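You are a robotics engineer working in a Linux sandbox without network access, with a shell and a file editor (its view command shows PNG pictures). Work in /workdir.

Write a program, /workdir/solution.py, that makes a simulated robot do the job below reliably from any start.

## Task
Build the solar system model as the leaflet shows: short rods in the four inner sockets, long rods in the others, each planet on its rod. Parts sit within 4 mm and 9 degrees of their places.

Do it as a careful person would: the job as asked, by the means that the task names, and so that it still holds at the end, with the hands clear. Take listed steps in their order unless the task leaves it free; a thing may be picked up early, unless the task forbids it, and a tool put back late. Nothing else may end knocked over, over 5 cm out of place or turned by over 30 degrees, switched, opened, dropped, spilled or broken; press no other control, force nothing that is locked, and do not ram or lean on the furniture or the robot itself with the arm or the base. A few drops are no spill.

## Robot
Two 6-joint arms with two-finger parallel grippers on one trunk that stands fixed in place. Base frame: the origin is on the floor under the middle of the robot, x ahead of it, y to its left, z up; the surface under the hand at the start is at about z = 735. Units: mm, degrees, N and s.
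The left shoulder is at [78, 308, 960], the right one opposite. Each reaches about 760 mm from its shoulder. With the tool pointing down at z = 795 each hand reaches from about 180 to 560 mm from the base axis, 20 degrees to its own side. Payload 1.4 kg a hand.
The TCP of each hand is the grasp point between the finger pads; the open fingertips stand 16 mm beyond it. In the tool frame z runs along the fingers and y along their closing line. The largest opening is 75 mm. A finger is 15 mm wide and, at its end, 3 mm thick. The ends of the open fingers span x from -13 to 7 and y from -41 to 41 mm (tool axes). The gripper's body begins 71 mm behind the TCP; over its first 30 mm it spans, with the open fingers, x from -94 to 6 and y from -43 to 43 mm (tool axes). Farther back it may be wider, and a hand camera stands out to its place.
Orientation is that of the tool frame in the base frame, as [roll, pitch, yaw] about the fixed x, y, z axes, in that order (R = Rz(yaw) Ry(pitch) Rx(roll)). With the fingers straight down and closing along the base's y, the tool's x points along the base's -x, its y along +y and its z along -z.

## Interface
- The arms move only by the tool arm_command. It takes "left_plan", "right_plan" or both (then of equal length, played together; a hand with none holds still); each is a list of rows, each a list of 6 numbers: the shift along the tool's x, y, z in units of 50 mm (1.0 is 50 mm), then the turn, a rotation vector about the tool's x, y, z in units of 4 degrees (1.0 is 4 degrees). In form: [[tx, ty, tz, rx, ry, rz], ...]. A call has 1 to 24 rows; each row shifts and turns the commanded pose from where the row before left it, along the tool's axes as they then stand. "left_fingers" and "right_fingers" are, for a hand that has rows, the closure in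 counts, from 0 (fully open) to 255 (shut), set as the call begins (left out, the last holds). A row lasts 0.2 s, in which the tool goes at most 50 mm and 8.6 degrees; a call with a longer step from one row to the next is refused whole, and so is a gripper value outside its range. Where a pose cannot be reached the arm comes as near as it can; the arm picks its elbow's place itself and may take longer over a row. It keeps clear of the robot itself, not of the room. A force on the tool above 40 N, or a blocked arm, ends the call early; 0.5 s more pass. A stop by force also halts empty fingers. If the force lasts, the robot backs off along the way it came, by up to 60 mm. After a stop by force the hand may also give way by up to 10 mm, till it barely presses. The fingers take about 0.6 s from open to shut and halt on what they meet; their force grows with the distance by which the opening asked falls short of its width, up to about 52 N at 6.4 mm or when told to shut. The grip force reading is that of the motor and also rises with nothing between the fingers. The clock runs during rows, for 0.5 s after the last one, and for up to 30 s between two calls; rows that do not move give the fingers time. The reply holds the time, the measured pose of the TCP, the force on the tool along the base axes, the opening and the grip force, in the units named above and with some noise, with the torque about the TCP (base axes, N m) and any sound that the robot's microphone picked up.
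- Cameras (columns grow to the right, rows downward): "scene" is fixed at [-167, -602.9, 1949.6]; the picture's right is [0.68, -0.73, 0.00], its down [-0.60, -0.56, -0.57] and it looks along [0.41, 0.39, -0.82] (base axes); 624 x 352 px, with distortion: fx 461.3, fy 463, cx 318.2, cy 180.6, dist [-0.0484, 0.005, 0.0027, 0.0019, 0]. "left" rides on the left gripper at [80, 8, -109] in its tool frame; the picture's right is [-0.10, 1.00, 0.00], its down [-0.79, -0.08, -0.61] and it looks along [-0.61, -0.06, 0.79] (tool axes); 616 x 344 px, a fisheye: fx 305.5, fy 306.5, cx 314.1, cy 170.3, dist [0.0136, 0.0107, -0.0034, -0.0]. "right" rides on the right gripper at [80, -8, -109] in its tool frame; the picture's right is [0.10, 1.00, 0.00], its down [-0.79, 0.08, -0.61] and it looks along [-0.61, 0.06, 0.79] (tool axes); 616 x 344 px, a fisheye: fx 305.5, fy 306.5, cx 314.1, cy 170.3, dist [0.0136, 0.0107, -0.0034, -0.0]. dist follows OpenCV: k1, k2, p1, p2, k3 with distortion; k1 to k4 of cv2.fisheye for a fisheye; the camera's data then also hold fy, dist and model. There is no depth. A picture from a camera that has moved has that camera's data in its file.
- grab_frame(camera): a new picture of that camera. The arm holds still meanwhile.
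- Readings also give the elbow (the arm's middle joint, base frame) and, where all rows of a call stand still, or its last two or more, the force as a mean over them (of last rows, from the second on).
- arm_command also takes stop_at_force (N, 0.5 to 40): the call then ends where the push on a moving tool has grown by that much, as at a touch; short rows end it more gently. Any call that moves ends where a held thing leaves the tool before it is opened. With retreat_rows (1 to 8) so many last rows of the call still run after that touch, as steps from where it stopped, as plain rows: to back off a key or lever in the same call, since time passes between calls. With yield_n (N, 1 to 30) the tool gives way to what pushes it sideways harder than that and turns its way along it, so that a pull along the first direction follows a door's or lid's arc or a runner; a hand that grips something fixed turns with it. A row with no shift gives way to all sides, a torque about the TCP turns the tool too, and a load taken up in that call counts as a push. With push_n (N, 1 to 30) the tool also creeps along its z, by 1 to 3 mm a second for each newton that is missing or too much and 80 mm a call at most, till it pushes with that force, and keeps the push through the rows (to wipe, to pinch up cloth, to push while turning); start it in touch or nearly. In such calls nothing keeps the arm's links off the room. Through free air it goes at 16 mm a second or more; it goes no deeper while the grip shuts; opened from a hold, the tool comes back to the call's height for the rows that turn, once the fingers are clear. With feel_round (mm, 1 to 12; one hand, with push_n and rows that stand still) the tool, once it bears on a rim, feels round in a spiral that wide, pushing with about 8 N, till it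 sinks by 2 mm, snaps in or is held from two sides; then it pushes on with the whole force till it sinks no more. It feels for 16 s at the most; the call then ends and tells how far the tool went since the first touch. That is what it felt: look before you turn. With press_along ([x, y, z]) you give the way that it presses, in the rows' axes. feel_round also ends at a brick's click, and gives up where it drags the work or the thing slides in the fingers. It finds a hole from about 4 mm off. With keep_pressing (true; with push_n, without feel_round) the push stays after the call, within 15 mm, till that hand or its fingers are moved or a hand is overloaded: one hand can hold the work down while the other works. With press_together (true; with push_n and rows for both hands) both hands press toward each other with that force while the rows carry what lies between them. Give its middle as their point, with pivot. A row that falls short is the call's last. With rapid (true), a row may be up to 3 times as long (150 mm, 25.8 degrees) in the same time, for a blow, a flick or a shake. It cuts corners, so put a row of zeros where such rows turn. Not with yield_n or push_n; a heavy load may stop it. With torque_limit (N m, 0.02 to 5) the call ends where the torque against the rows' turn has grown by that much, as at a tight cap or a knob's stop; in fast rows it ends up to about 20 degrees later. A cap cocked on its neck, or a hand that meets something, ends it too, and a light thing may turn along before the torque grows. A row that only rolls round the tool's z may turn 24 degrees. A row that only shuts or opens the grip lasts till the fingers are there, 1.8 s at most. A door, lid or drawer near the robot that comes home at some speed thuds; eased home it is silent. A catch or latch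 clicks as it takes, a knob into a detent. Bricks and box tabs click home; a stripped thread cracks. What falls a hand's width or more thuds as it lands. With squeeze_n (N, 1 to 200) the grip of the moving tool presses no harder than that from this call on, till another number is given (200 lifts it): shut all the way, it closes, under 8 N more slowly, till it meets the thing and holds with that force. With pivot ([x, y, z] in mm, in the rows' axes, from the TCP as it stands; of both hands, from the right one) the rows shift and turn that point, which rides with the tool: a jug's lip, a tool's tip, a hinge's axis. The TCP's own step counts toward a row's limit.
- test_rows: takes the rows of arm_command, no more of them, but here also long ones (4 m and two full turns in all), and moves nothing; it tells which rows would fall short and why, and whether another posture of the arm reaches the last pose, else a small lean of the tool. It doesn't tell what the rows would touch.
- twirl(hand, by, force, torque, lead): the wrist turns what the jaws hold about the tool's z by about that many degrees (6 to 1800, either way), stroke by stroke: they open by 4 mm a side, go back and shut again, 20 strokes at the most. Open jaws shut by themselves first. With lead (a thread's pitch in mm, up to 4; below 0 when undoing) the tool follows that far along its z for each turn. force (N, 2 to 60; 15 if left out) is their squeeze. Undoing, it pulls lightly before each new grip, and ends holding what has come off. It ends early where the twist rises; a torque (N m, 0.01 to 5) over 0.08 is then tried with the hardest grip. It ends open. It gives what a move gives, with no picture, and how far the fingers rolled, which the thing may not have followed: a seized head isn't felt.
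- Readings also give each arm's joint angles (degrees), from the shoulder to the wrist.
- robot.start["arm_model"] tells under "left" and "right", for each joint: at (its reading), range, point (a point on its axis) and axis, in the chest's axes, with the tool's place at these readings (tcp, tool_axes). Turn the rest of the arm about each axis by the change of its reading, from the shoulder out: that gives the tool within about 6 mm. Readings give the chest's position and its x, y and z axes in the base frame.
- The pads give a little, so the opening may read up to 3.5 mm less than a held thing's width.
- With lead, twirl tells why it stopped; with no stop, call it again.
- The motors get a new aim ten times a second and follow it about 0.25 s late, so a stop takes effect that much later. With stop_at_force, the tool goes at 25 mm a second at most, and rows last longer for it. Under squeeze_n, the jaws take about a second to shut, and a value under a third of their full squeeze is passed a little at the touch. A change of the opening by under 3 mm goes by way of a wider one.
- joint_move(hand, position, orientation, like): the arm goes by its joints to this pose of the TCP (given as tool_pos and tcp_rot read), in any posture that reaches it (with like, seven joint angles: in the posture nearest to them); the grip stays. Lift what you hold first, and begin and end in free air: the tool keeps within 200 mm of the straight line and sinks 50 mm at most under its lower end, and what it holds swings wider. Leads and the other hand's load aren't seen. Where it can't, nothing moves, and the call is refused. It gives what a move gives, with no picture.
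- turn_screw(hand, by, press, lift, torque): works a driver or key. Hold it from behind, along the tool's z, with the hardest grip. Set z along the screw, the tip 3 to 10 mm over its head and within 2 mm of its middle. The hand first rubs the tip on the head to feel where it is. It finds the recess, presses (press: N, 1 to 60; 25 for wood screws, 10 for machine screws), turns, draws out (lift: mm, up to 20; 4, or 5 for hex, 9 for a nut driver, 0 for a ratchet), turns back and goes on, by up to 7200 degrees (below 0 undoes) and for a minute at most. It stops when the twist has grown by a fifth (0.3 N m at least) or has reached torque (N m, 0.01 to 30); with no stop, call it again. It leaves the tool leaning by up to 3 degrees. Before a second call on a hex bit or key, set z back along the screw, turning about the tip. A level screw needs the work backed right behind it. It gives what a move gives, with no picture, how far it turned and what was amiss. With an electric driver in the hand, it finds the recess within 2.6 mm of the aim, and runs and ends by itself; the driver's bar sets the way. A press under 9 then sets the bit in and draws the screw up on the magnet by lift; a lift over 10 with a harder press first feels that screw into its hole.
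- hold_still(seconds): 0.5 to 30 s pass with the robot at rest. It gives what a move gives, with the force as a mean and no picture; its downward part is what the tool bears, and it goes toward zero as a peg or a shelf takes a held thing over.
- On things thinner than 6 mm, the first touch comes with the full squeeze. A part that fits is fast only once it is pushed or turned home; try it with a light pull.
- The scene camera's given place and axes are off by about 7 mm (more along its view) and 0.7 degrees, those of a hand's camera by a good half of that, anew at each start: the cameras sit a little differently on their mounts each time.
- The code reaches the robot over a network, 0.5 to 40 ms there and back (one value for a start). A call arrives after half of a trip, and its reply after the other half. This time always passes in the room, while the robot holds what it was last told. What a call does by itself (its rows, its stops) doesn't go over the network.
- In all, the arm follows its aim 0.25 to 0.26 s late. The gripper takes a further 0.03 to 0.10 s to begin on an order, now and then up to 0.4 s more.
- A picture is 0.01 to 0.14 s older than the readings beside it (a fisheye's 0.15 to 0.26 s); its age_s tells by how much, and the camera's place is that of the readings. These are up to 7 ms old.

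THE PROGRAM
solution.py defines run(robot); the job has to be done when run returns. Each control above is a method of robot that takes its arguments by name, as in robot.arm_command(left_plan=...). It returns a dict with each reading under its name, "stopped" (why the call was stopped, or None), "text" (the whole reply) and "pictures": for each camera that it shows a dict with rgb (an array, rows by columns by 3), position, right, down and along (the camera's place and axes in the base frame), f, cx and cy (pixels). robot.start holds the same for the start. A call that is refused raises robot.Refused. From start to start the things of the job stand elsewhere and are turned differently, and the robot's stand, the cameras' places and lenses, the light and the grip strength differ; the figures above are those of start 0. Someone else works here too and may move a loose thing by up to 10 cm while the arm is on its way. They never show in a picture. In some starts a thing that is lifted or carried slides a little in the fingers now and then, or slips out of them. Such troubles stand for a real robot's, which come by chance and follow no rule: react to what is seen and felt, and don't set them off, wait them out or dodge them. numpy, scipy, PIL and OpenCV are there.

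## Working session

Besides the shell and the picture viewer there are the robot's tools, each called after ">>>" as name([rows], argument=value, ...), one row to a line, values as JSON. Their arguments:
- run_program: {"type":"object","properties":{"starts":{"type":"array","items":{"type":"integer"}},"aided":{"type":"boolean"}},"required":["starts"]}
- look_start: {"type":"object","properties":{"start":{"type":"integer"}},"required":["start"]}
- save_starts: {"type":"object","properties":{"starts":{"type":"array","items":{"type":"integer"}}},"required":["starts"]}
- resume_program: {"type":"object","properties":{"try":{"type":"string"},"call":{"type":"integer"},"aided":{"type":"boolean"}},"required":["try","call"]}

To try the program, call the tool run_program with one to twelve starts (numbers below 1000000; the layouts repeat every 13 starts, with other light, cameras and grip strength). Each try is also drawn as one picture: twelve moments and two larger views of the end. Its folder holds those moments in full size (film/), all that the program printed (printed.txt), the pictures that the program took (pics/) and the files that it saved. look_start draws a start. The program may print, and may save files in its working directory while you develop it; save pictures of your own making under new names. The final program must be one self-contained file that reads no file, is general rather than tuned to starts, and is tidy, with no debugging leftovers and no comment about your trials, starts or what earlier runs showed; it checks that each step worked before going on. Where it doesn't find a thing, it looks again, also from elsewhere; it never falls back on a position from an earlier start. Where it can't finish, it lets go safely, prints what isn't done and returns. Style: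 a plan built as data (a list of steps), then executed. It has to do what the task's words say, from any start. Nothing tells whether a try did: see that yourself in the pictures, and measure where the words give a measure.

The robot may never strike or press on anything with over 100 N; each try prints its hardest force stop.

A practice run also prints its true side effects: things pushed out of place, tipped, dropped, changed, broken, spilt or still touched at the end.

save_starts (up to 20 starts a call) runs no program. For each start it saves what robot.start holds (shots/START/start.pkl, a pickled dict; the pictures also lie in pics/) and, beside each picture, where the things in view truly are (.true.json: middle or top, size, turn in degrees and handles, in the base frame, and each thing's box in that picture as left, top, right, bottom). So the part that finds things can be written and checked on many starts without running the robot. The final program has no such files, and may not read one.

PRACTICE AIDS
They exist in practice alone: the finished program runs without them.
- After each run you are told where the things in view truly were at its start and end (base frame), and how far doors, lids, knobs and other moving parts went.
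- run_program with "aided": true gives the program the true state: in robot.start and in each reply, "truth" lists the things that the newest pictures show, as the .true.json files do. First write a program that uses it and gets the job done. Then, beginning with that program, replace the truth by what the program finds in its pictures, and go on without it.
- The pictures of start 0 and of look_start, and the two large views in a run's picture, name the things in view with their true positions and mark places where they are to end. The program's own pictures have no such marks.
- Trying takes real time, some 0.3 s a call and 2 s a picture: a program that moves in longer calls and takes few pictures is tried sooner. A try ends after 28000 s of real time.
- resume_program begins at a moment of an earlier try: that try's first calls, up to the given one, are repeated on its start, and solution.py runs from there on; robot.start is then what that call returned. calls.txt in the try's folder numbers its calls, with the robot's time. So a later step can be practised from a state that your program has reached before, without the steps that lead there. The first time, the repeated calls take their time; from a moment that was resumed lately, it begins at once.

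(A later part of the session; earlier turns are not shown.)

```bash
cd /workdir; cat src/g_world.py src/h_hand.py src/i_parts.py
```

```text
# ---------------------------------------------------------------- what is known of the table

class World:
    """The fixtures (in the estimate) and the loose parts, and how pictures update them."""

    def __init__(self, estimate):
        self.estimate = estimate
        self.parts, self.hands = [], {}

    def axes(self, name):
        """The pose of something that can bear a part: a hand, a fixture or the table."""
        if name in self.hands:
            return self.hands[name].pose
        return np.eye(4) if name == "table" else self.estimate.fixture(name)

    def fixtures(self):
        return [(f, self.estimate.fixture(f.name)) for f in FIXTURES if self.estimate.knows(f.name)]

    def solids(self, without=()):
        """Everything that stands up from the table, as capsules."""
        solids = [(carry(T, a), carry(T, b), radius) for f, T in self.fixtures() for a, b, radius in f.solids()]
        for part in self.parts:
            if part not in without:
                solids += part.solids(self)
        return solids

    def place(self, view):
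        view.pose = self.estimate.true_tool(view.hand, view.read)[0] @ self.estimate.mount[view.hand]
        return view

    def search(self, views, fixture, cell=5.0):
        """The likeliest place of a fixture on the table by its colours, and how well they match (1 at best)."""
        xs, ys = np.arange(0, 1050, cell), np.arange(-750, 750, cell)
        grid = np.stack(np.meshgrid(xs, ys, indexing="ij"), -1)
        layers = []
        for colour, z, points, weight in fixture.patches():
            total, count = np.zeros((2, len(xs), len(ys)), np.float32)
            for view in views:
                pixels = self.place(view).project(np.dstack([grid, np.full(grid.shape[:2], TABLE + z)]))
                seen = view.inside(pixels, 1) & (view.sample(pixels, view.blocked) < 0.5)
                total += seen * (2 * view.sample(pixels, colour(view)) - 1)
                count += seen
            layers.append((np.pad(total / np.maximum(count, 1), 60) * (weight / len(points)), points))
        best = (-1.0, None)
        for yaw in fixture.yaws:
            score = np.zeros(grid.shape[:2], np.float32)
            for layer, points in layers:
                for i, j in np.round((points @ turn(UP, yaw).T)[:, :2] / cell).astype(int) + 60:
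                    score += layer[i:i + len(xs), j:j + len(ys)]
            i, j = np.unravel_index(np.argmax(score), score.shape)
            if score[i, j] > best[0]:
                best = (float(score[i, j]), frame(turn(UP, yaw), [xs[i], ys[j], TABLE]))
        return best

    def locate(self, fixture, views):
        """Finds a fixture anew in these pictures. Returns whether it was found."""
        if fixture is not BASE:
            self.estimate.put(fixture.name, self.search(views, fixture)[1], 10, 3.5)
            return any([self.track(view, fixture).good for view in views])
        found = False
        hits = [(*self.search([view], BASE), view) for view in views]
        for _, pose, view in sorted(hits, key=lambda hit: (hit[2].hand == "left", -hit[0])):
            if not found:
                self.estimate.put(BASE.name, pose)
            found |= self.track(view, BASE, anew=not found).good
        return found

    def fit(self, view, fixture, guess, spread, reaches, **shape):
        """Fits the outline of a fixture and the rods that stand in it, as far as nothing hides it, to a picture."""
        to_own = inv(self.estimate.fixture(fixture.name))
        solids = [(carry(to_own, a), carry(to_own, b), radius) for a, b, radius in self.solids()]
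        rods = [part for part in self.parts if isinstance(part, Rod) and part.bearer == fixture.name and part.seat]

        def outline_of(eye):
            edges = [fixture.outline(eye, **shape)]
            for rod in rods:
                edges += [Outline(edge.points, edge.tangents, 0.0, 12) for edge in post_outline(
                    eye, rod.middle - UP * (rod.drop - 22), rod.middle + UP * rod.drop, rod.radius, 12, 8)[1:]]
            outline = joined(edges)
            return outline[~hidden(eye, outline.points, solids)]

        return fit_pose(view, guess, spread, outline_of, reaches, fixture.likeness(view), view.blocked)

    def turn_base(self, view, pose):
        """Turns the base about its middle till its sockets lie on the brass spots of the picture."""
        turns = [frame(turn(UP, yaw), np.zeros(3)) for yaw in np.arange(0, 360, 1.5)]
        spots = np.vstack([circle(at(xy, 28), UP, 4, 6).points for xy in SOCKETS.values()])
        pixels = view.pixels(np.array([carry(pose @ T, spots) for T in turns]))
        brass = view.sample(pixels, ramp(view.warmth, 0.0, 0.5)) * view.inside(pixels) * (
            view.sample(pixels, view.blocked) < 0.5)
        return pose @ turns[np.argmax(brass.sum(1))]

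    def track(self, view, fixture, anew=False):
        """Corrects the estimate by a fixture's edges in a picture, if they fit well. Returns the fit."""
        self.estimate.moved(view.hand, view.read)
        guess, H = self.estimate.expected(view.hand, view.read, fixture.name)
        spread = 2 * H @ self.estimate.P @ H.T + np.diag([1.0] * 3 + [0.3 * DEGREE] * 3) ** 2
        points = fixture.outline(inv(guess)[:3, 3]).points[::10]
        points = carry(guess, points)[view.inside(view.pixels(carry(guess, points)))]
        if not len(points):
            return Fit(guess)
        moves = np.concatenate([np.tile(np.eye(3), (len(points), 1, 1)),
                                np.cross(np.eye(3), (points - guess[:3, 3])[:, None]).transpose(0, 2, 1)], 2)
        doubt = np.sqrt(np.einsum("nij,jk,nik->n", moves, spread, moves)) / np.linalg.norm(points, axis=1)
        widest = np.clip(1.5 * view.focal[0] * np.median(doubt), 6, 24)
        reaches = [reach for reach in (24, 16, 12, 8, 6, 4, 3, 2) if reach <= widest]
        if anew and fixture is BASE:
            guess = self.turn_base(view, self.fit(view, BASE, guess, spread, reaches, sockets=False).pose)
            reaches = (6, 4, 3, 2)
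        fit = self.fit(view, fixture, guess, spread, reaches)
        if fit.good:
            if anew:
                self.estimate.put(fixture.name, self.place(view).pose @ fit.pose)
            self.estimate.update(view.hand, view.read, fixture.name, fit)
        self.place(view)
        return fit


# ---------------------------------------------------------------- moving one hand

class Trouble(Exception):
    """A step did not go as planned."""


class Unreachable(Trouble):
    """No way was found for a move, and nothing has moved."""


class Hand:
    """Drives one arm. Its joints trail their command by a play, which every move takes up beforehand."""

    PLAY = np.radians([0.25, 0.70, 0.43, 0.36, 0.41, 0.35])
    ROW_MM, ROW_DEGREES, ROWS, SETTLE = 40.0, 7.0, 24, 2

    def __init__(self, robot, name, estimate):
        self.robot, self.name, self.estimate = robot, name, estimate
        self.chain = estimate.chains[name]
        self.side = 1 if name == "left" else -1
        self.load, self.busy = None, True
        self.take(robot.start)
        self.command = self.q.copy()
        self.given_mount = inv(self.read) @ Picture(robot.start["pictures"][name]).given
        self.balance = np.ones(3)
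        estimate.mount[name] = self.given_mount

    def calibrate(self, views):
        """Learns from these views how the camera sits beside the fingers and what colour cast it has."""
        spread = np.diag([3.5, 2.5, 5.0] + [0.3 * DEGREE] * 3) ** 2
        nominal = inv(self.given_mount)
        prior, pose = np.linalg.inv(spread), nominal
        for reaches in ((20, 14, 10, 8, 6, 4, 3, 2), (4, 3, 2)):
            information, pull = prior, np.zeros(6)
            for view in views:
                dark = -np.log(cv2.GaussianBlur(view.raw, (0, 0), 0.7).max(2) + 10) / 0.6
                fit = fit_pose(view, pose, spread, lambda eye: finger_outline(view.width), reaches, dark)
                if fit.share > 0.6:
                    information = information + fit.information
                    pull = pull + fit.pull + fit.information @ gap(fit.pose, nominal)
            pose = nudged(nominal, np.linalg.solve(information, pull))
        self.estimate.mount[self.name] = inv(pose)
        table = np.mgrid[300:700:8.0, -600:350:8.0, TABLE:TABLE + 1].reshape(3, -1).T
        colours = np.vstack([view.sample(pixels[view.inside(pixels)], view.raw) for view in views
                             for pixels in [view.project(table)] if view.inside(pixels).any()])
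        self.balance = WOOD / np.median(colours[colours.sum(1) > np.median(colours.sum(1))], 0)
        for view in views:
            view.prepare(self.balance, inv(pose))

    def look(self):
        view = View(self.robot.grab_frame(camera=self.name)["pictures"][self.name], self)
        self.read, self.q = view.read, self.chain.solve(view.read)
        return view

    def take(self, reply):
        self.reply = reply
        self.read = frame(from_euler(reply[self.name + "_tcp_rot"]), reply[self.name + "_tool_pos"])
        self.q = self.chain.solve(self.read)
        self.width = reply[self.name + "_gripper_width"]
        self.force = np.array(reply[self.name + "_force"], float)

    @property
    def pose(self):
        """Where the tool truly is."""
        return self.estimate.true_tool(self.name, self.read)[0]

    def joints_for(self, pose):
        return self.chain.solve(self.estimate.reading_for(self.name, pose))

    def rows(self, commands):
        """The rows that lead the command through these joint angles."""
        rows, last = [], self.chain.forward(self.command)[0]
        for q in commands:
            pose = self.chain.forward(q)[0]
            step = gap(pose, last)
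            count = int(max(norm(step[:3]) / 49, norm(step[3:]) / DEGREE / 8.4)) + 1
            for _ in range(count):
                R = last[:3, :3].T
                rows.append(np.concatenate([R @ step[:3] / 50, R @ step[3:] / DEGREE / 4]) / count)
                last = nudged(last, step / count)
        return [[float(value) for value in row] for row in rows]

    def send(self, commands, fingers=None, **options):
        """Plays joint commands as they are."""
        rows = self.rows(commands)
        if fingers is not None:
            options[self.name + "_fingers"] = int(round(np.clip(255 * (1 - fingers / OPEN), 0, 255)))
        for first in range(0, len(rows), self.ROWS):
            try:
                self.take(self.robot.arm_command(**{self.name + "_plan": rows[first:first + self.ROWS]}, **options))
            except self.robot.Refused as refusal:
                raise Trouble(f"a move was refused: {refusal}") from None
            if self.reply["stopped"]:
                self.command = self.q.copy()
                raise Trouble(self.reply["stopped"])
        self.command = np.array(commands[-1])

    def follow(self, path, trust, **options):
        """Leads the joints along a path. That share of the miss at its end is put down to the command."""
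        lag, anchor, commands = np.clip(self.command - self.q, -self.PLAY, self.PLAY), self.q.copy(), []
        for q in path:
            share = np.clip(np.abs(q - anchor) / (0.08 * DEGREE), 0, 1) ** 2
            lag = lag + share * (np.sign(q - anchor) * self.PLAY - lag)
            anchor = np.where(share >= 1, q, anchor)
            commands.append(q + lag)
        self.send(commands + commands[-1:] * self.SETTLE, **options)
        miss = gap(self.read, self.chain.forward(path[-1])[0])
        self.command += (1.0 if trust and norm(miss[:3]) > 5 else trust) * (self.q - path[-1])

    def glide(self, corners, pace=1.0, trust=0.6, **options):
        """Goes through these joint angles, starting and ending each call gently."""
        corners = np.array([self.q, *corners])
        steps = [gap(self.chain.forward(b)[0], self.chain.forward(a)[0]) for a, b in zip(corners, corners[1:])]
        lengths = [max(norm(s[:3]) / self.ROW_MM, norm(s[3:]) / DEGREE / self.ROW_DEGREES,
                       np.abs(d).max() / DEGREE / 9, 1e-6) for s, d in zip(steps, np.diff(corners, axis=0))]
        along = np.concatenate([[0], np.cumsum(lengths)]) / pace
        calls = int(along[-1] / (self.ROWS - self.SETTLE - 4)) + 1
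        rows = np.arange(int(along[-1] / calls) + 4)
        speeds = np.minimum(np.minimum(rows + 0.5, rows[::-1] + 0.4) / 2, 1)
        for call in range(calls):
            marks = (call + np.cumsum(speeds) / speeds.sum()) * along[-1] / calls
            self.follow(np.stack([np.interp(marks, along, column) for column in corners.T], 1), trust, **options)

    def line(self, pose, pace=0.25, **options):
        """Takes the tool straight to a pose."""
        start = self.pose
        way = gap(pose, start)
        count = int(max(norm(way[:3]) / 15, norm(way[3:]) / DEGREE / 5)) + 1
        self.glide([self.joints_for(nudged(start, way * (i + 1) / count)) for i in range(count)], pace, **options)

    def stroke(self, pose, trust):
        """Comes down to a pose with a run-up for every joint, so that each arrives from the same side."""
        end, top = self.joints_for(pose), self.joints_for(shifted(pose, UP * 9))
        way = np.where(np.abs(end - top) > 0.03 * DEGREE, np.sign(end - top), 1) * 0.7 * DEGREE
        rise = pose[2, 3] + 9 - self.pose[2, 3]
        start = self.joints_for(shifted(self.pose, UP * max(rise, rise / 2)))
        self.follow([start] + [top - way * k for k in (1, 1, 0.6, 0.25, 0)]
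                    + [top + (end - top) * k for k in (0.3, 0.6, 0.85, 1)], trust)

    def lower(self, mm):
        """Goes on down after a stroke. Returns how far the tool went."""
        start = self.pose
        way = self.joints_for(shifted(start, -UP * mm)) - self.joints_for(start)
        shares = np.linspace(0, 1, int(mm / 2.5) + 2)[1:]
        self.send([self.command + way * share for share in [*shares, *[1] * self.SETTLE]])
        return start[2, 3] - self.pose[2, 3]

    def press(self, end, sliding=0.0):
        """Goes down gently till something holds the tool up. Returns how high it is over the height end.

        Within sliding of the end it pushes a little harder, against the friction in a hole.
        """
        short = 0.0
        while True:
            height = self.pose[2, 3] - end
            limit = 5.5 if 3 < height < sliding else 3.3
            if short > limit or height < -4:
                return height
            step = min(limit + 1.2 - short, 5.0)
            short += step - self.lower(step)

    def grip(self, width):
        """Moves the fingers with the arm at ease."""
        self.send([self.q] * 3, fingers=width)


# ---------------------------------------------------------------- the loose parts

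class Seat:
    """Where a part goes: over this point of a fixture, with its foot or its flat at this height."""

    def __init__(self, fixture, xy, height):
        self.fixture, self.point = fixture, at(xy, height)

    def middle(self, world, part):
        return carry(world.axes(self.fixture.name), self.point + UP * part.drop)


class Part:
    """A rod or a planet. Its middle and its upward axis are kept in the axes of what bears it."""

    def __init__(self, name):
        self.name, self.bearer, self.seat = name, None, None

    def put(self, world, bearer, middle, axis):
        T = inv(world.axes(bearer))
        self.bearer, self.middle, self.axis, self.seat = bearer, carry(T, middle), T[:3, :3] @ unit(axis), None

    def settle(self, world, seat):
        self.put(world, seat.fixture.name, seat.middle(world, self), UP)
        self.seat = seat

    def lose(self):
        self.bearer = self.seat = None

    def pose(self, world):
        middle, axis = self.where(world)
        return frame(basis(axis), middle)

    def where(self, world):
        T = world.axes(self.bearer)
        return carry(T, self.middle), T[:3, :3] @ self.axis

    def solids(self, world):
        return self.capsules(*self.where(world)) if self.bearer else []

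    def balls(self):
        """Balls that cover the part, in the axes of what bears it."""
        return np.array([[*point, radius] for a, b, radius in self.capsules(self.middle, self.axis)
                         for point in np.linspace(a, b, int(norm(b - a) / 10) + 1)])


class Rod(Part):
    """A steel rod; drop is its foot's distance from its middle, and depth how far the foot goes into a socket."""

    radius, width, level_grip, depth, sway = 4.0, 8.0, True, 15.6, 1.0
    CONTACT, GRIP = np.array([-1.0, 0.0, 6.0]), 18.0

    def __init__(self, name, length):
        super().__init__(name)
        self.length, self.drop = length, length / 2

    def capsules(self, middle, axis):
        return [(middle - axis * (self.drop - 4), middle + axis * (self.drop - 4), self.radius - 0.3)]

    def held_middle(self, axis):
        """Where its middle lies in the tool's axes when it is held with this axis."""
        return self.CONTACT - axis * (self.drop - self.GRIP)

    def outline(self, eye):
        edges = post_outline(eye, -UP * self.drop, UP * self.drop, self.radius, 20, int(self.length / 2))
        return joined([Outline(e.points, e.tangents, e.outward, part) for part, e in enumerate(edges)])


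class Planet(Part):
    """A ball with a flat, in which the hole for the rod is; drop is the flat's distance from the middle.

    Each of its colours is the middle and the spread of warmth, green and light.
    """

    FLAT, HOLE, depth = 7.0, 4.5, 11.0

    def __init__(self, name, radius, *colours, ring=0.0):
        super().__init__(name)
        self.radius, self.colours, self.ring = radius, colours, ring
        self.drop = math.sqrt(radius ** 2 - self.FLAT ** 2)
        self.width, self.level_grip = 2 * max(radius, ring), ring > 0
        self.sway = 6.0 if ring else 0.1

    def capsules(self, middle, axis):
        rim = circle(middle, axis, self.ring - 2, 12).points if self.ring else np.zeros((0, 3))
        return [(middle, middle, self.radius)] + [(a, b, 2.5) for a, b in zip(rim, np.roll(rim, 1, 0))]

    def held_middle(self, axis):
        depth = max(19.5 - self.drop, 2.0)
        return np.array([0.4 * depth - 2.5, 0.0, depth])

    def height(self, tilt):
        """How high its middle lies when it rests with this tilt, in degrees."""
        a = np.asarray(tilt) * DEGREE
        ball = self.radius * np.cos(np.maximum(math.asin(self.FLAT / self.radius) - a, 0))
        return np.maximum(ball, self.ring * np.sin(a) + 1.25 * np.abs(np.cos(a)))

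    def likeness(self, view):
        channels = (view.warmth, view.green, view.light)
        far = np.min([sum(((c - m) / s) ** 2 for c, m, s in zip(channels, *colour)) for colour in self.colours], 0)
        return np.float32(1 / (1 + (far / 6) ** 2))

    def outline(self, eye):
        ball = ball_outline(eye, np.zeros(3), self.radius, 72)
        ball = ball[ball.points[:, 2] > -self.drop]
        if not self.ring:
            return ball
        rim = joined(post_outline(eye, -UP * 1.25, UP * 1.25, self.ring, 100, 0, 1))
        share = eye[2] / (eye[2] - ball.points[:, 2:])
        behind = (share[:, 0] < 1) & (np.linalg.norm(eye + share * (ball.points - eye), axis=1) < self.ring + 2)
        seam = circle(UP * math.copysign(1.25, eye[2]), UP, self.radius, 60)
        return joined([ball[~behind], seam[np.sum((eye - seam.points) * seam.points, 1) > 0],
                       rim[~hidden(eye, rim.points, [(np.zeros(3), np.zeros(3), self.radius + 1)])]])


ROD_LENGTHS = {"short rod": 60.0, "long rod": 95.0}
HOLDERS = [Seat(RACK, xy, RACK.TOP) for xy in RACK.places]
PEGS = [Seat(TRAY, xy, TRAY.posts[0][1]) for xy in TRAY.places]
ROD_SEATS = {name: Seat(BASE, xy, BASE.SOCKET_TOP - Rod.depth) for name, xy in SOCKETS.items()}


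def kit():
    rods = [Rod(name, length) for name, length in ROD_LENGTHS.items() for _ in range(4)]
    planets = [Planet("Mercury", 12.0, ((0.14, 0.01, -0.40), (0.09, 0.025, 0.35))),
               Planet("Venus", 15.5, ((0.31, 0.072, 0.10), (0.06, 0.018, 0.30))),
               Planet("Earth", 16.0, ((-0.80, 0.09, -0.55), (0.28, 0.07, 0.45)),
                      ((-0.05, 0.50, -0.65), (0.17, 0.20, 0.45))),
               Planet("Mars", 13.5, ((1.20, -0.28, -0.62), (0.35, 0.10, 0.45))),
               Planet("Jupiter", 25.0, ((0.92, 0.075, -0.45), (0.26, 0.05, 0.55)),
                      ((1.05, -0.04, -0.85), (0.20, 0.035, 0.50))),
               Planet("Saturn", 20.0, ((0.95, 0.30, -0.15), (0.20, 0.07, 0.40)), ring=29.0),
               Planet("Uranus", 18.5, ((-0.61, 0.38, -0.27), (0.15, 0.06, 0.40))),
               Planet("Neptune", 18.0, ((-0.95, -0.31, -0.65), (0.22, 0.06, 0.45)))]
    return rods, {planet.name: planet for planet in planets}
```

```bash
cd /workdir; cat src/j_finding.py src/l_planning.py
```

```text
# ---------------------------------------------------------------- finding the loose parts in pictures

def floor_under(world, points):
    """The height of what a part would lie on at these places; not a number where none can lie."""
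    points = points * [1, 1, 0] + UP * TABLE
    floor = np.full(len(points), TABLE)
    for fixture, T in world.fixtures():
        own = carry(inv(T), points)
        floor[fixture.gaps(own)[0] < 6] += fixture.TOP
        for xy in TRAY.places if fixture is TRAY else ():
            floor[np.linalg.norm(own - at(xy, 0), axis=1) < 12] = TABLE + TRAY.posts[0][1]
    return floor


def in_sight(view, points, solids, margin=8):
    pixels = view.project(points)
    seen = view.inside(pixels, margin) & (view.sample(pixels, view.blocked) < 0.5)
    eye = view.pose[:3, 3]
    seen[seen] = ~hidden(eye, points[seen], solids)
    for share in (0.3, 0.45, 0.6, 0.75):
        x, _, z = (eye + share * (points - eye)).T
        seen &= (x > SHELF_FRONT + 5) | (z > SHELF_TOP) | (z < SHELF_LOW)
    return seen


def doubled(directions):
    x, y = np.moveaxis(unit(directions), -1, 0)
    return np.stack([x * x - y * y, 2 * x * y], -1)


def ball_scores(view, planet, middles):
    """How much each of these places looks like the planet: its colours within a round edge (1 at best)."""
    like, pixels, scores = planet.likeness(view), view.project(middles), np.zeros(len(middles))
    i = np.flatnonzero(view.sample(pixels, cv2.blur(like, (13, 13))) > 0.1)
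    sight = unit(middles[i] - view.pose[:3, 3])
    u = unit(np.cross(sight, view.pose[:3, 1]))
    U, V = (view.project(middles[i] + planet.radius * w) - pixels[i] for w in (u, np.cross(sight, u)))
    a = np.arange(20)[:, None] * (np.pi / 10)
    spokes, pixels = np.cos(a) * U[:, None] + np.sin(a) * V[:, None], pixels[i, None]
    core, limb, around = (view.sample(pixels + k * spokes, like).mean(1) for k in (0.4, 0.75, 1.3))
    edge = np.mean([np.sum(view.sample(pixels + k * spokes, view.grain()) * doubled(spokes), -1).mean(1)
                    for k in (0.88, 1.05)], 0)
    scores[i] = (core + limb) / 2 * np.maximum(edge, 0) * (1 + 0.5 * (limb - around))
    return scores


def edge_match(view, pose, outline, shifts=np.zeros((1, 3))):
    """How well an outline lies along the picture's edges (1 at best), for each of these small shifts of it."""
    points = carry(pose, outline.points)
    pixels = view.project(points)
    normals = -doubled(view.project(points + outline.tangents @ pose[:3, :3].T) - pixels)
    slopes = np.array([view.project(points + way) - pixels for way in np.eye(3)])
    moved = pixels + np.einsum("si,ink->snk", shifts, slopes)
    seen = view.inside(moved, 2) & (view.sample(moved, view.blocked) < 0.5)
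    return np.sum(np.sum(view.sample(moved, view.grain()) * normals, -1) * seen, 1) / (seen.sum(1) + 5)


def fit_part(world, view, part, pose, spread):
    """Fits a part's outline to a picture. The poses, the fit's too, and the spread are in the room's axes.

    The outline is first slid across the line of sight, as far as its spread allows, on to the best edges.
    """
    solids = [(carry(inv(pose), a), carry(inv(pose), b), radius) for a, b, radius in world.solids([part])]

    def outline_of(eye):
        edges = part.outline(eye)
        return edges[~hidden(eye, edges.points, solids)]

    ways = np.array(across(pose[:3, 3] - view.pose[:3, 3]))
    variances, directions = np.linalg.eigh(ways @ spread[:3, :3] @ ways.T)
    steps = np.mgrid[-2:2:23j, -2:2:23j].reshape(2, -1).T
    shifts = steps @ (directions * np.sqrt(variances)).T @ ways
    match = edge_match(view, pose, outline_of(carry(inv(pose), view.pose[:3, 3])), shifts)
    guess = shifted(pose, shifts[np.argmax(match - 0.01 * np.sum(steps ** 2, 1))])
    R = np.kron(np.eye(2), view.pose[:3, :3])
    reaches = (5, 3, 2, 2) if np.trace(spread[3:, 3:]) > 0.002 else (3, 2, 2)
    fit = fit_pose(view, inv(view.pose) @ guess, R.T @ spread @ R, outline_of, reaches, None, view.blocked)
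    found = Fit(view.pose @ fit.pose, fit.seen, fit.parts, R @ fit.information @ R.T, R @ fit.pull)
    found.match = edge_match(view, found.pose, outline_of(inv(fit.pose)[:3, 3]))[0]
    return found


def agreed(fits, pose, spread, slack, sight=np.zeros(3)):
    """The pose on which a guess and fits agree.

    slack is how far the fits may be off as a whole, in mm; along the line of sight, if given, it is 2 mm more.
    """
    information, pull = np.linalg.inv(spread), np.zeros(6)
    off = spread_of(slack, 0.3 * slack)
    off[:3, :3] += np.outer(2 * unit(sight), 2 * unit(sight))
    for fit in fits:
        soften = np.linalg.inv(np.eye(6) + fit.information @ off)
        information = information + soften @ fit.information
        pull += soften @ (fit.pull + fit.information @ gap(fit.pose, pose))
    return nudged(pose, np.linalg.solve(information, pull))


def measure_planet(world, views, planet, middle, axis):
    """A planet's pose near this place by its edges, and how sure it is that the planet is there (1 at best)."""
    solids = world.solids([planet])
    views = [view for view in views if in_sight(view, middle[None], solids)[0]]
    pose, fits, scores = frame(basis(axis), middle), [], []
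    for view in views:
        fit = fit_part(world, view, planet, pose, spread_of((4, 4, 3), planet.sway))
        scores.append(ball_scores(view, planet, fit.pose[None, :3, 3])[0] * min(fit.share / 0.7, 1))
        if scores[-1] > 0.15:
            fits.append(fit)
    return agreed(fits, pose, spread_of((6, 6, 1.5), planet.sway), 1.0), sum(scores) / (len(scores) + 0.3)


def check_part(world, view, part, mm):
    """A part's pose in a close picture, and how well its outline matches there; None if it is out of sight."""
    pose, spread = part.pose(world), spread_of((mm, mm, 1.2), part.sway)
    if not in_sight(view, pose[None, :3, 3], world.solids([part]))[0]:
        return pose, None
    fit = fit_part(world, view, part, pose, spread)
    if isinstance(part, Planet):
        middle = fit.pose[:3, 3]
        face = view.project(ball_outline(view.pose[:3, 3], middle, 0.6 * part.radius, 24).points)
        likes = {other: view.sample(face, other.likeness(view)).mean() for other in world.parts
                 if isinstance(other, Planet) and abs(other.radius - part.radius) < 2.5}
        fit.match *= max(likes.values()) < likes[part] + 0.3
    return agreed([fit], pose, spread, 0.5, pose[:3, 3] - view.pose[:3, 3]), fit.match


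def ring_axis(world, views, planet, middle):
    """The axis of a ringed planet that lies here, pointing upward."""
    solids = world.solids([planet])
    views = sorted((view for view in views if in_sight(view, middle[None], solids)[0]),
                   key=lambda view: norm(view.pose[:3, 3] - middle))[:4]

    def tried(axis):
        pose = frame(basis(axis), middle)
        for mm, degrees in ((4, 8.0), (2, 1.0)):
            fits = [fit_part(world, view, planet, pose, spread_of(mm, degrees)) for view in views]
            pose = agreed(fits, pose, spread_of(4, 2 * degrees), 1.0)
        return sum(fit.share for fit in fits) * (1 - angle(pose[:3, 2], UP) / 800), pose[:3, 2]

    leaning = [turn(way, tilt) @ UP for tilt, count in ((20, 6), (38, 12))
               for way in circle(np.zeros(3), UP, 1, count).points]
    return max(map(tried, [UP] + leaning), key=lambda option: option[0])[1]


def search_planet(world, views, planet, cell=4.0):
    """The likeliest poses of a loose planet in these views, the best first."""
    grid = np.mgrid[160:860:cell, -720:620:cell, 0:1].transpose(1, 2, 3, 0)[:, :, 0]
    middles = grid.reshape(-1, 3) + UP * (floor_under(world, grid.reshape(-1, 3)) + planet.drop)[:, None]
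    solids = world.solids([planet])
    free = np.isfinite(middles[:, 2])
    for a, b, radius in solids:
        free &= (radius < 10) | (np.linalg.norm(middles - a, axis=1) > 0.8 * (radius + planet.radius))
    total, count = np.zeros((2, *grid.shape[:2]))
    for view in views:
        seen, scores = free.copy(), np.zeros(len(middles))
        seen[free] = in_sight(view, middles[free], [solid for solid in solids if solid[2] > 10])
        scores[seen] = ball_scores(view, planet, middles[seen])
        scores = scores.reshape(total.shape)
        total += ndimage.maximum_filter(scores, 3) + 0.3 * scores
        count += seen.reshape(total.shape)
    scores, found = total.ravel() / (count.ravel() + 0.5) * free, []
    while len(found) < 5 and scores.max() > 0.6 * max([0.2] + [sure for _, sure in found]):
        middle = middles[np.argmax(scores)]
        axis = ring_axis(world, views, planet, middle) if planet.ring else UP
        found.append(measure_planet(world, views, planet, middle, axis))
        scores[~(np.linalg.norm(middles - middle, axis=1) > 20)] = 0
    return [pose for pose, sure in sorted(found, key=lambda option: -option[1]) if sure > 0.08]


def tallness(world, views, seat):
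    """How much it looks as if the rod in this seat reached higher than a short one."""
    rod = Rod("upper end", 30.0)
    pose = frame(np.eye(3), seat.middle(world, rod) + UP * 63)
    shifts = np.mgrid[-2:2:5j, -2:2:5j, 0:1].reshape(3, -1).T
    matches = [edge_match(view, pose, rod.outline(view.pose[:3, 3] - pose[:3, 3]), shifts).max()
               for view in views if in_sight(view, pose[None, :3, 3], [])[0]]
    return sum(matches) / (len(matches) + 0.1)


def sight_of(world, view, planet, mm):
    """A picture of a held planet, and the holding tool's axes, set at the planet's middle as it shows there."""
    pose = planet.pose(world)
    fit = fit_part(world, view, planet, pose, spread_of(mm, planet.sway))
    return view, frame(world.axes(planet.bearer)[:3, :3], fit.pose[:3, 3])


def find_hole(planet, sights, hand_width):
    return planet.axis


# ---------------------------------------------------------------- planning grasps, looks and routes

STANDOFF = 45.0
TURNS = np.array([aimed(yaw, pitch, yaw + roll) for pitch, count in ((0, 1), (15, 6), (30, 12), (40, 15), (50, 18))
                  for yaw in np.arange(count) * 360 / count for roll in range(0, 360, 20)])


def turns_about(held_axis, axis, count=36):
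    """All the tool's orientations in which an axis of the tool lies along an axis of the room."""
    return spin(axis, np.arange(count) * (2 * np.pi / count)) @ basis(axis) @ basis(held_axis).T


def shortfall(value, enough):
    return np.maximum(1 - value / enough, 0) ** 2


def opening_for(part, spare=12):
    return min(part.width + spare, OPEN)


class Room:
    """The obstacles as they stand now, without some parts and with a hand that is in the way."""

    FAR, LEVEL_CREDIT = 30.0, 4.0

    def __init__(self, world, without=(), hand=None):
        self.fixtures = [(fixture, inv(T)) for fixture, T in world.fixtures()]
        self.solids = world.solids(list(without) + [part for part in world.parts if part.bearer in HANDS])
        self.solids += [(np.array([60.0, y, 860]), np.array([60.0, y, 990]), 70.0) for y in (300, -300)]
        if hand:
            self.solids += [(*carry(hand.pose, [a, b]), radius) for a, b, radius in HAND_HULL]

    def distance(self, points, radii):
        """How far balls stay from everything, up to FAR. Heights are well known, so a fingertip's counts more."""
        credit = np.where(radii < 5, self.LEVEL_CREDIT, 1)
        d = (points[..., 2] - TABLE - radii) * credit
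        for fixture, to_own in self.fixtures:
            aside, above = fixture.gaps(carry(to_own, points))
            d = np.minimum(d, np.maximum(corner_distance(aside, above) - radii, (above - radii) * credit))
        off_shelf = np.maximum(points[..., 2] - SHELF_TOP, SHELF_LOW - points[..., 2])
        d = np.minimum(d, corner_distance(points[..., 0] - SHELF_FRONT, off_shelf) - radii)
        return np.minimum(d, self.from_solids(points, radii))

    def from_solids(self, points, radii):
        d, radii = np.full(points.size // 3, self.FAR), np.broadcast_to(radii, points.shape[:-1]).ravel()
        x, y, z = points.reshape(-1, 3).T.copy()
        for a, b, radius in self.solids:
            low, high = np.minimum(a, b) - radius - self.FAR, np.maximum(a, b) + radius + self.FAR
            near = np.flatnonzero((z - radii < high[2]) & (x + radii > low[0]) & (x - radii < high[0])
                                  & (y + radii > low[1]) & (y - radii < high[1]))
            v, e = np.stack([x[near], y[near], z[near]], 1) - a, b - a
            v -= np.clip(v @ e / max(e @ e, 1e-9), 0, 1)[:, None] * e
            d[near] = np.minimum(d[near], np.sqrt(np.einsum("ni,ni->n", v, v)) - radius - radii[near])
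        return d.reshape(points.shape[:-1])

    def clearance(self, R, p, balls):
        """How far a set of balls in the tool's axes stays from everything, for arrays of tool poses."""
        return self.distance(p[:, None] + balls[:, :3] @ R.transpose(0, 2, 1), balls[:, 3]).min(1)

    def arm_clearance(self, hand, q):
        return self.distance(hand.chain.forearm(q) + hand.estimate.shift(hand.name), 38.0).min(1)


def awkwardness(hand, room, R, p, width, lift=0.0, margin=1.0):
    """What it costs to work at each of these poses; infinite where it can't be done.

    The open hand comes and goes along its fingers, and what it holds is lifted or lowered by lift.
    """
    offsets = [-STANDOFF * R[:, :, 2], -0.4 * STANDOFF * R[:, :, 2], np.zeros_like(p) + UP * lift, np.zeros_like(p)]
    spare = np.inf
    for offset in offsets[::2] + offsets[-1:]:
        q = hand.chain.inverse(R, p + offset - hand.estimate.shift(hand.name))
        spare = np.minimum(spare, np.minimum(hand.chain.room(q) + 2,
                                             hand.chain.room(q - hand.estimate.joint_errors(hand.name, q))))
    cost, clear = np.full(len(R), np.inf), np.full(len(R), -1.0)
    good = spare > 3 * margin
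    clear[good] = room.arm_clearance(hand, q[good])
    for offset in offsets[::-1]:
        good &= clear > 2 * margin
        clear[good] = np.minimum(clear[good], room.clearance(R[good], (p + offset)[good], hand_balls(width)))
    good &= clear > 2 * margin
    twist = (q[:, 4] / DEGREE - 90) ** 2 / 90 ** 2 + (q[:, 5] / DEGREE) ** 2 / 150 ** 2
    cost[good] = (12 * shortfall(clear, 9) + 2 * shortfall(clear, 22) + 4 * shortfall(spare, 18) + twist)[good]
    return cost


def cheapest(R, p, cost, what):
    if not np.isfinite(cost.min()):
        raise Unreachable(f"there is no way to {what}")
    return frame(R[np.argmin(cost)], p[np.argmin(cost)])


def plan_route(hand, room, goal, balls):
    """The corners of a low way through free air to these joint angles."""
    chain, limits = hand.chain, hand.chain.limits + np.radians([2, -2])

    def clearance(qs):
        qs = qs + hand.estimate.joint_errors(hand.name, qs)
        poses = np.array([shifted(chain.forward(q)[0], hand.estimate.shift(hand.name)) for q in qs])
        return np.minimum(room.clearance(poses[:, :3, :3], poses[:, :3, 3], balls), room.arm_clearance(hand, qs))

    def raised(q, z):
        T = chain.forward(q)[0]
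        return np.clip(chain.solve(shifted(T, UP * (z - T[2, 3]))), *limits.T) if z > T[2, 3] else q

    ends = clearance(np.array([hand.q, goal]))
    if ends[1] < -3 or chain.room(goal) < -3:
        raise Unreachable("the place is out of reach")
    best = (-np.inf, None)
    for z, tuck in sorted(itertools.product(TABLE + np.arange(75, 301, 25.0), (0, 0.4, 0.8)),
                          key=lambda option: option[0] + 200 * option[1]):
        first, last = raised(hand.q, z), raised(goal, z)
        between = (first + last) / 2
        between[1:5] += tuck * (np.radians([15, 90, 70, 90]) - between[1:5])
        corners = np.array([hand.q, first, between, last, goal])
        way = np.vstack([np.linspace(a, b, int(np.abs(b - a).max() / DEGREE / 2) + 2)
                         for a, b in zip(corners, corners[1:])])
        from_ends = np.abs(way[:, None] - corners[[0, -1]]).max(2) / DEGREE
        wanted = np.minimum(22, (ends - 1 + 1.2 * from_ends).min(1))
        margin = (clearance(way) - wanted).min()
        if margin > best[0]:
            best = (margin, corners[1:])
        if margin >= 0:
            break
    if best[0] < -12:
        raise Unreachable("there is no free way")
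    return best[1]


def plan_look(world, hand, point):
    """The cost and the tool's pose of a close look at a point from above."""
    way = point - hand.chain.foot
    yaw, pitch, distance = (a.ravel() for a in np.meshgrid(range(-60, 61, 20), range(-20, 41, 10), (210, 260, 320)))
    R = np.array([aimed(math.atan2(way[1], way[0]) / DEGREE + a, b) for a, b in zip(yaw, pitch)])
    mount = hand.estimate.mount[hand.name]
    p = point - np.einsum("nij,nj->ni", R, carry(mount, distance[:, None] * unit([0, -0.27, 1])))
    others = [solid for solid in world.solids() if norm(solid[1] - point) > 45]
    cost = (awkwardness(hand, Room(world), R, p, OPEN) + np.abs(pitch - 5) / 15 + distance / 80 + np.abs(yaw) / 80
            + 4 * hidden(point, p + R @ mount[:3, 3], [(a, b, radius + 12) for a, b, radius in others]))
    return cost.min(), frame(R[np.argmin(cost)], p[np.argmin(cost)])


class Grasp:
    """A way to take a part: the hand, its axes, where the part's middle lies in them, and its opening."""

    def __init__(self, cost=np.inf, hand=None, part=None, R=None, held=None, opening=None):
        self.cost, self.hand, self.part, self.R, self.held, self.opening = cost, hand, part, R, held, opening

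    def pose(self, world):
        return frame(self.R, self.part.where(world)[0] - self.R @ self.held)


def hold_axes(part, leans):
    """Ways in which a part's axis may lie in the tool's axes, with their leans and side tilts in degrees."""
    sides = [0] if part.level_grip else [0, 20, -20, 40, -40]
    lean, side = (a.ravel() * DEGREE for a in np.meshgrid(leans, sides))
    axes = np.stack([-np.sin(lean) * np.cos(side), np.sin(side), -np.cos(lean) * np.cos(side)], 1)
    return axes, lean / DEGREE, side / DEGREE


def hold_costs(hand, room, axes, middles, middle, axis, width, lift):
    """For each hold, the tool's best orientation that has the part at this place, and what it costs."""
    R = np.array([turns_about(held, axis) for held in axes])
    p = middle - np.einsum("nkij,nj->nki", R, middles)
    cost, down = np.full(R.shape[:2], np.inf), R[..., 2, 2] < -0.2
    cost[down] = awkwardness(hand, room, R[down], p[down], width, lift)
    return R[np.arange(len(R)), cost.argmin(1)], cost.min(1)


def best_grasp(world, parts, axes, later):
    """The best way to take one of these like parts, given what each hold will cost each hand later."""
    best = Grasp()
    for (hand, costs), part, (spare, extra) in itertools.product(later.items(), parts, ((16, 0), (8, 3))):
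        costs = costs + extra + 0.3 * (not hand.busy)
        some = np.flatnonzero(costs < best.cost)
        if len(some):
            middles, opening = np.array([part.held_middle(axis) for axis in axes[some]]), opening_for(part, spare)
            R, now = hold_costs(hand, Room(world, [part]), axes[some], middles, *part.where(world), opening,
                                part.depth + 10)
            k = np.argmin(costs[some] + now)
            best = min(best, Grasp(costs[some[k]] + now[k], hand, part, R[k], middles[k], opening),
                       key=lambda grasp: grasp.cost)
    return best


def seating_costs(world, part, place):
    """The holds in which a part might be brought upright to a place, and what they cost each hand there."""
    axes, lean, side = hold_axes(part, np.arange(-60, 76, 7.5))
    middles = np.array([part.held_middle(axis) for axis in axes])
    costs = ((lean - 10) / 50) ** 2 + (np.maximum(lean - 25, 0) / 14) ** 2 + np.abs(side) / 12
    return axes, {hand: costs + hold_costs(hand, Room(world, [part]), axes, middles, place, UP, opening_for(part),
                                           part.depth + 22)[1] for hand in world.hands.values()}


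def plan_relay(world, rods, seats, axes, later):
    """The best way to take a rod to one of these seats, at the cost of that and of the way on from there."""
    best, stand_in = (Grasp(), None), Rod(rods[0].name, rods[0].length)
    for seat in seats:
        stand_in.settle(world, seat)
        onward = best_grasp(world, [stand_in], axes, later).cost
        if onward < best[0].cost:
            costs = seating_costs(world, stand_in, stand_in.where(world)[0])[1]
            grasp = best_grasp(world, rods, axes, {hand: cost + onward for hand, cost in costs.items()})
            best = min(best, (grasp, seat), key=lambda option: option[0].cost)
    return best


def plan_hold(world, hand, place):
    """The tool's pose that has its load at this place, with the load's axis upright."""
    part = hand.load
    R = turns_about(part.axis, UP, 72)
    p = place - R @ part.middle
    return cheapest(R, p, awkwardness(hand, Room(world), R, p, opening_for(part), part.depth + 22, 0.3),
                    f"hold the {part.name} there")


def free_spots(world, planet, hand, taker):
    """A few bare places between the fixtures that the hand reaches well, and how far they are for the taker."""
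    hull = cv2.convexHull(np.float32(np.vstack([carry(T, f.footprint)[:, :2] for f, T in world.fixtures()])))
    spots = np.array([[x, y, 0.0] for x in range(220, 620, 10) for y in range(-450, 450, 10)
                      if cv2.pointPolygonTest(hull, (x, y), True) > -10])
    spots[:, 2] = floor_under(world, spots)
    around = circle(np.zeros(3), UP, planet.radius + 14, 12).points
    level = np.all([floor_under(world, spots + offset) == spots[:, 2] for offset in around], 0)
    spots = spots[level & (spots[:, 2] < TABLE + TRAY.TOP + 1)]
    room = Room(world, [planet]).from_solids(spots + UP * 15, planet.width / 2 + 20)
    near, far = (np.maximum(np.linalg.norm((spots - arm.chain.foot)[:, :2], axis=1) / 100 - 3.8, 0) ** 2
                 for arm in (hand, taker))
    cost = np.where(room > -12, near + far - room / 8 + np.maximum(310 - spots[:, 0], 0) / 30, np.inf)
    chosen = []
    while len(chosen) < 6 and cost.min(initial=np.inf) < 12:
        best = np.argmin(cost)
        chosen.append((spots[best], far[best] - room[best] / 30 + 1))
        cost[np.linalg.norm(spots - spots[best], axis=1) < 60] = np.inf
    return chosen


def resting_costs(world, hand, planet, axes, held, spot):
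    """What it costs to set a planet down here, for each of its axes in the tool and each of the TURNS."""
    p = spot + UP * planet.drop - TURNS @ held
    tilt = np.arccos(np.clip(axes @ TURNS[:, 2].T, -1, 1)) / DEGREE
    return (awkwardness(hand, Room(world, [planet]), TURNS, p, opening_for(planet), 25)
            + tilt / 12 + 4 * (tilt > 12) + (1 + TURNS[:, 2, 2]))


def plan_shift(world, planet, taker):
    """The best way to take a planet in order to set it down more upright, and nearer to the taker."""
    axes, _, side = hold_axes(planet, np.arange(-180, 180, 7.5))
    later = {}
    for hand in world.hands.values():
        tables = [resting_costs(world, hand, planet, axes, planet.held_middle(UP), spot).min(1) + cost
                  for spot, cost in free_spots(world, planet, hand, taker)]
        later[hand] = np.min(tables + [np.full(len(axes), np.inf)], 0) + np.abs(side) / 30
    return best_grasp(world, [planet], axes, later)


def plan_rest(world, hand, taker):
    """The tool's pose that sets its planet down as upright as can be."""
    planet, best = hand.load, (np.inf, None)
    for spot, extra in free_spots(world, planet, hand, taker):
        costs = resting_costs(world, hand, planet, planet.axis[None], planet.middle, spot)[0]
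        R = TURNS[np.argsort(costs)[:20]]
        R = np.concatenate([R, [swing(turned @ planet.axis, UP) @ turned for turned in R]])
        tilt = np.arccos(np.clip(R[:, 2] @ planet.axis, -1, 1)) / DEGREE
        p = spot + UP * planet.height(tilt)[:, None] - R @ planet.middle
        cost = (awkwardness(hand, Room(world), R, p, opening_for(planet), 25, 0.3)
                + tilt / 12 + 4 * ramp(tilt, 3, 14) + extra)
        best = min(best, (cost.min(), frame(R[np.argmin(cost)], p[np.argmin(cost)])), key=lambda option: option[0])
    if best[1] is None:
        raise Unreachable(f"there is no way to set {planet.name} down")
    return best[1]
```

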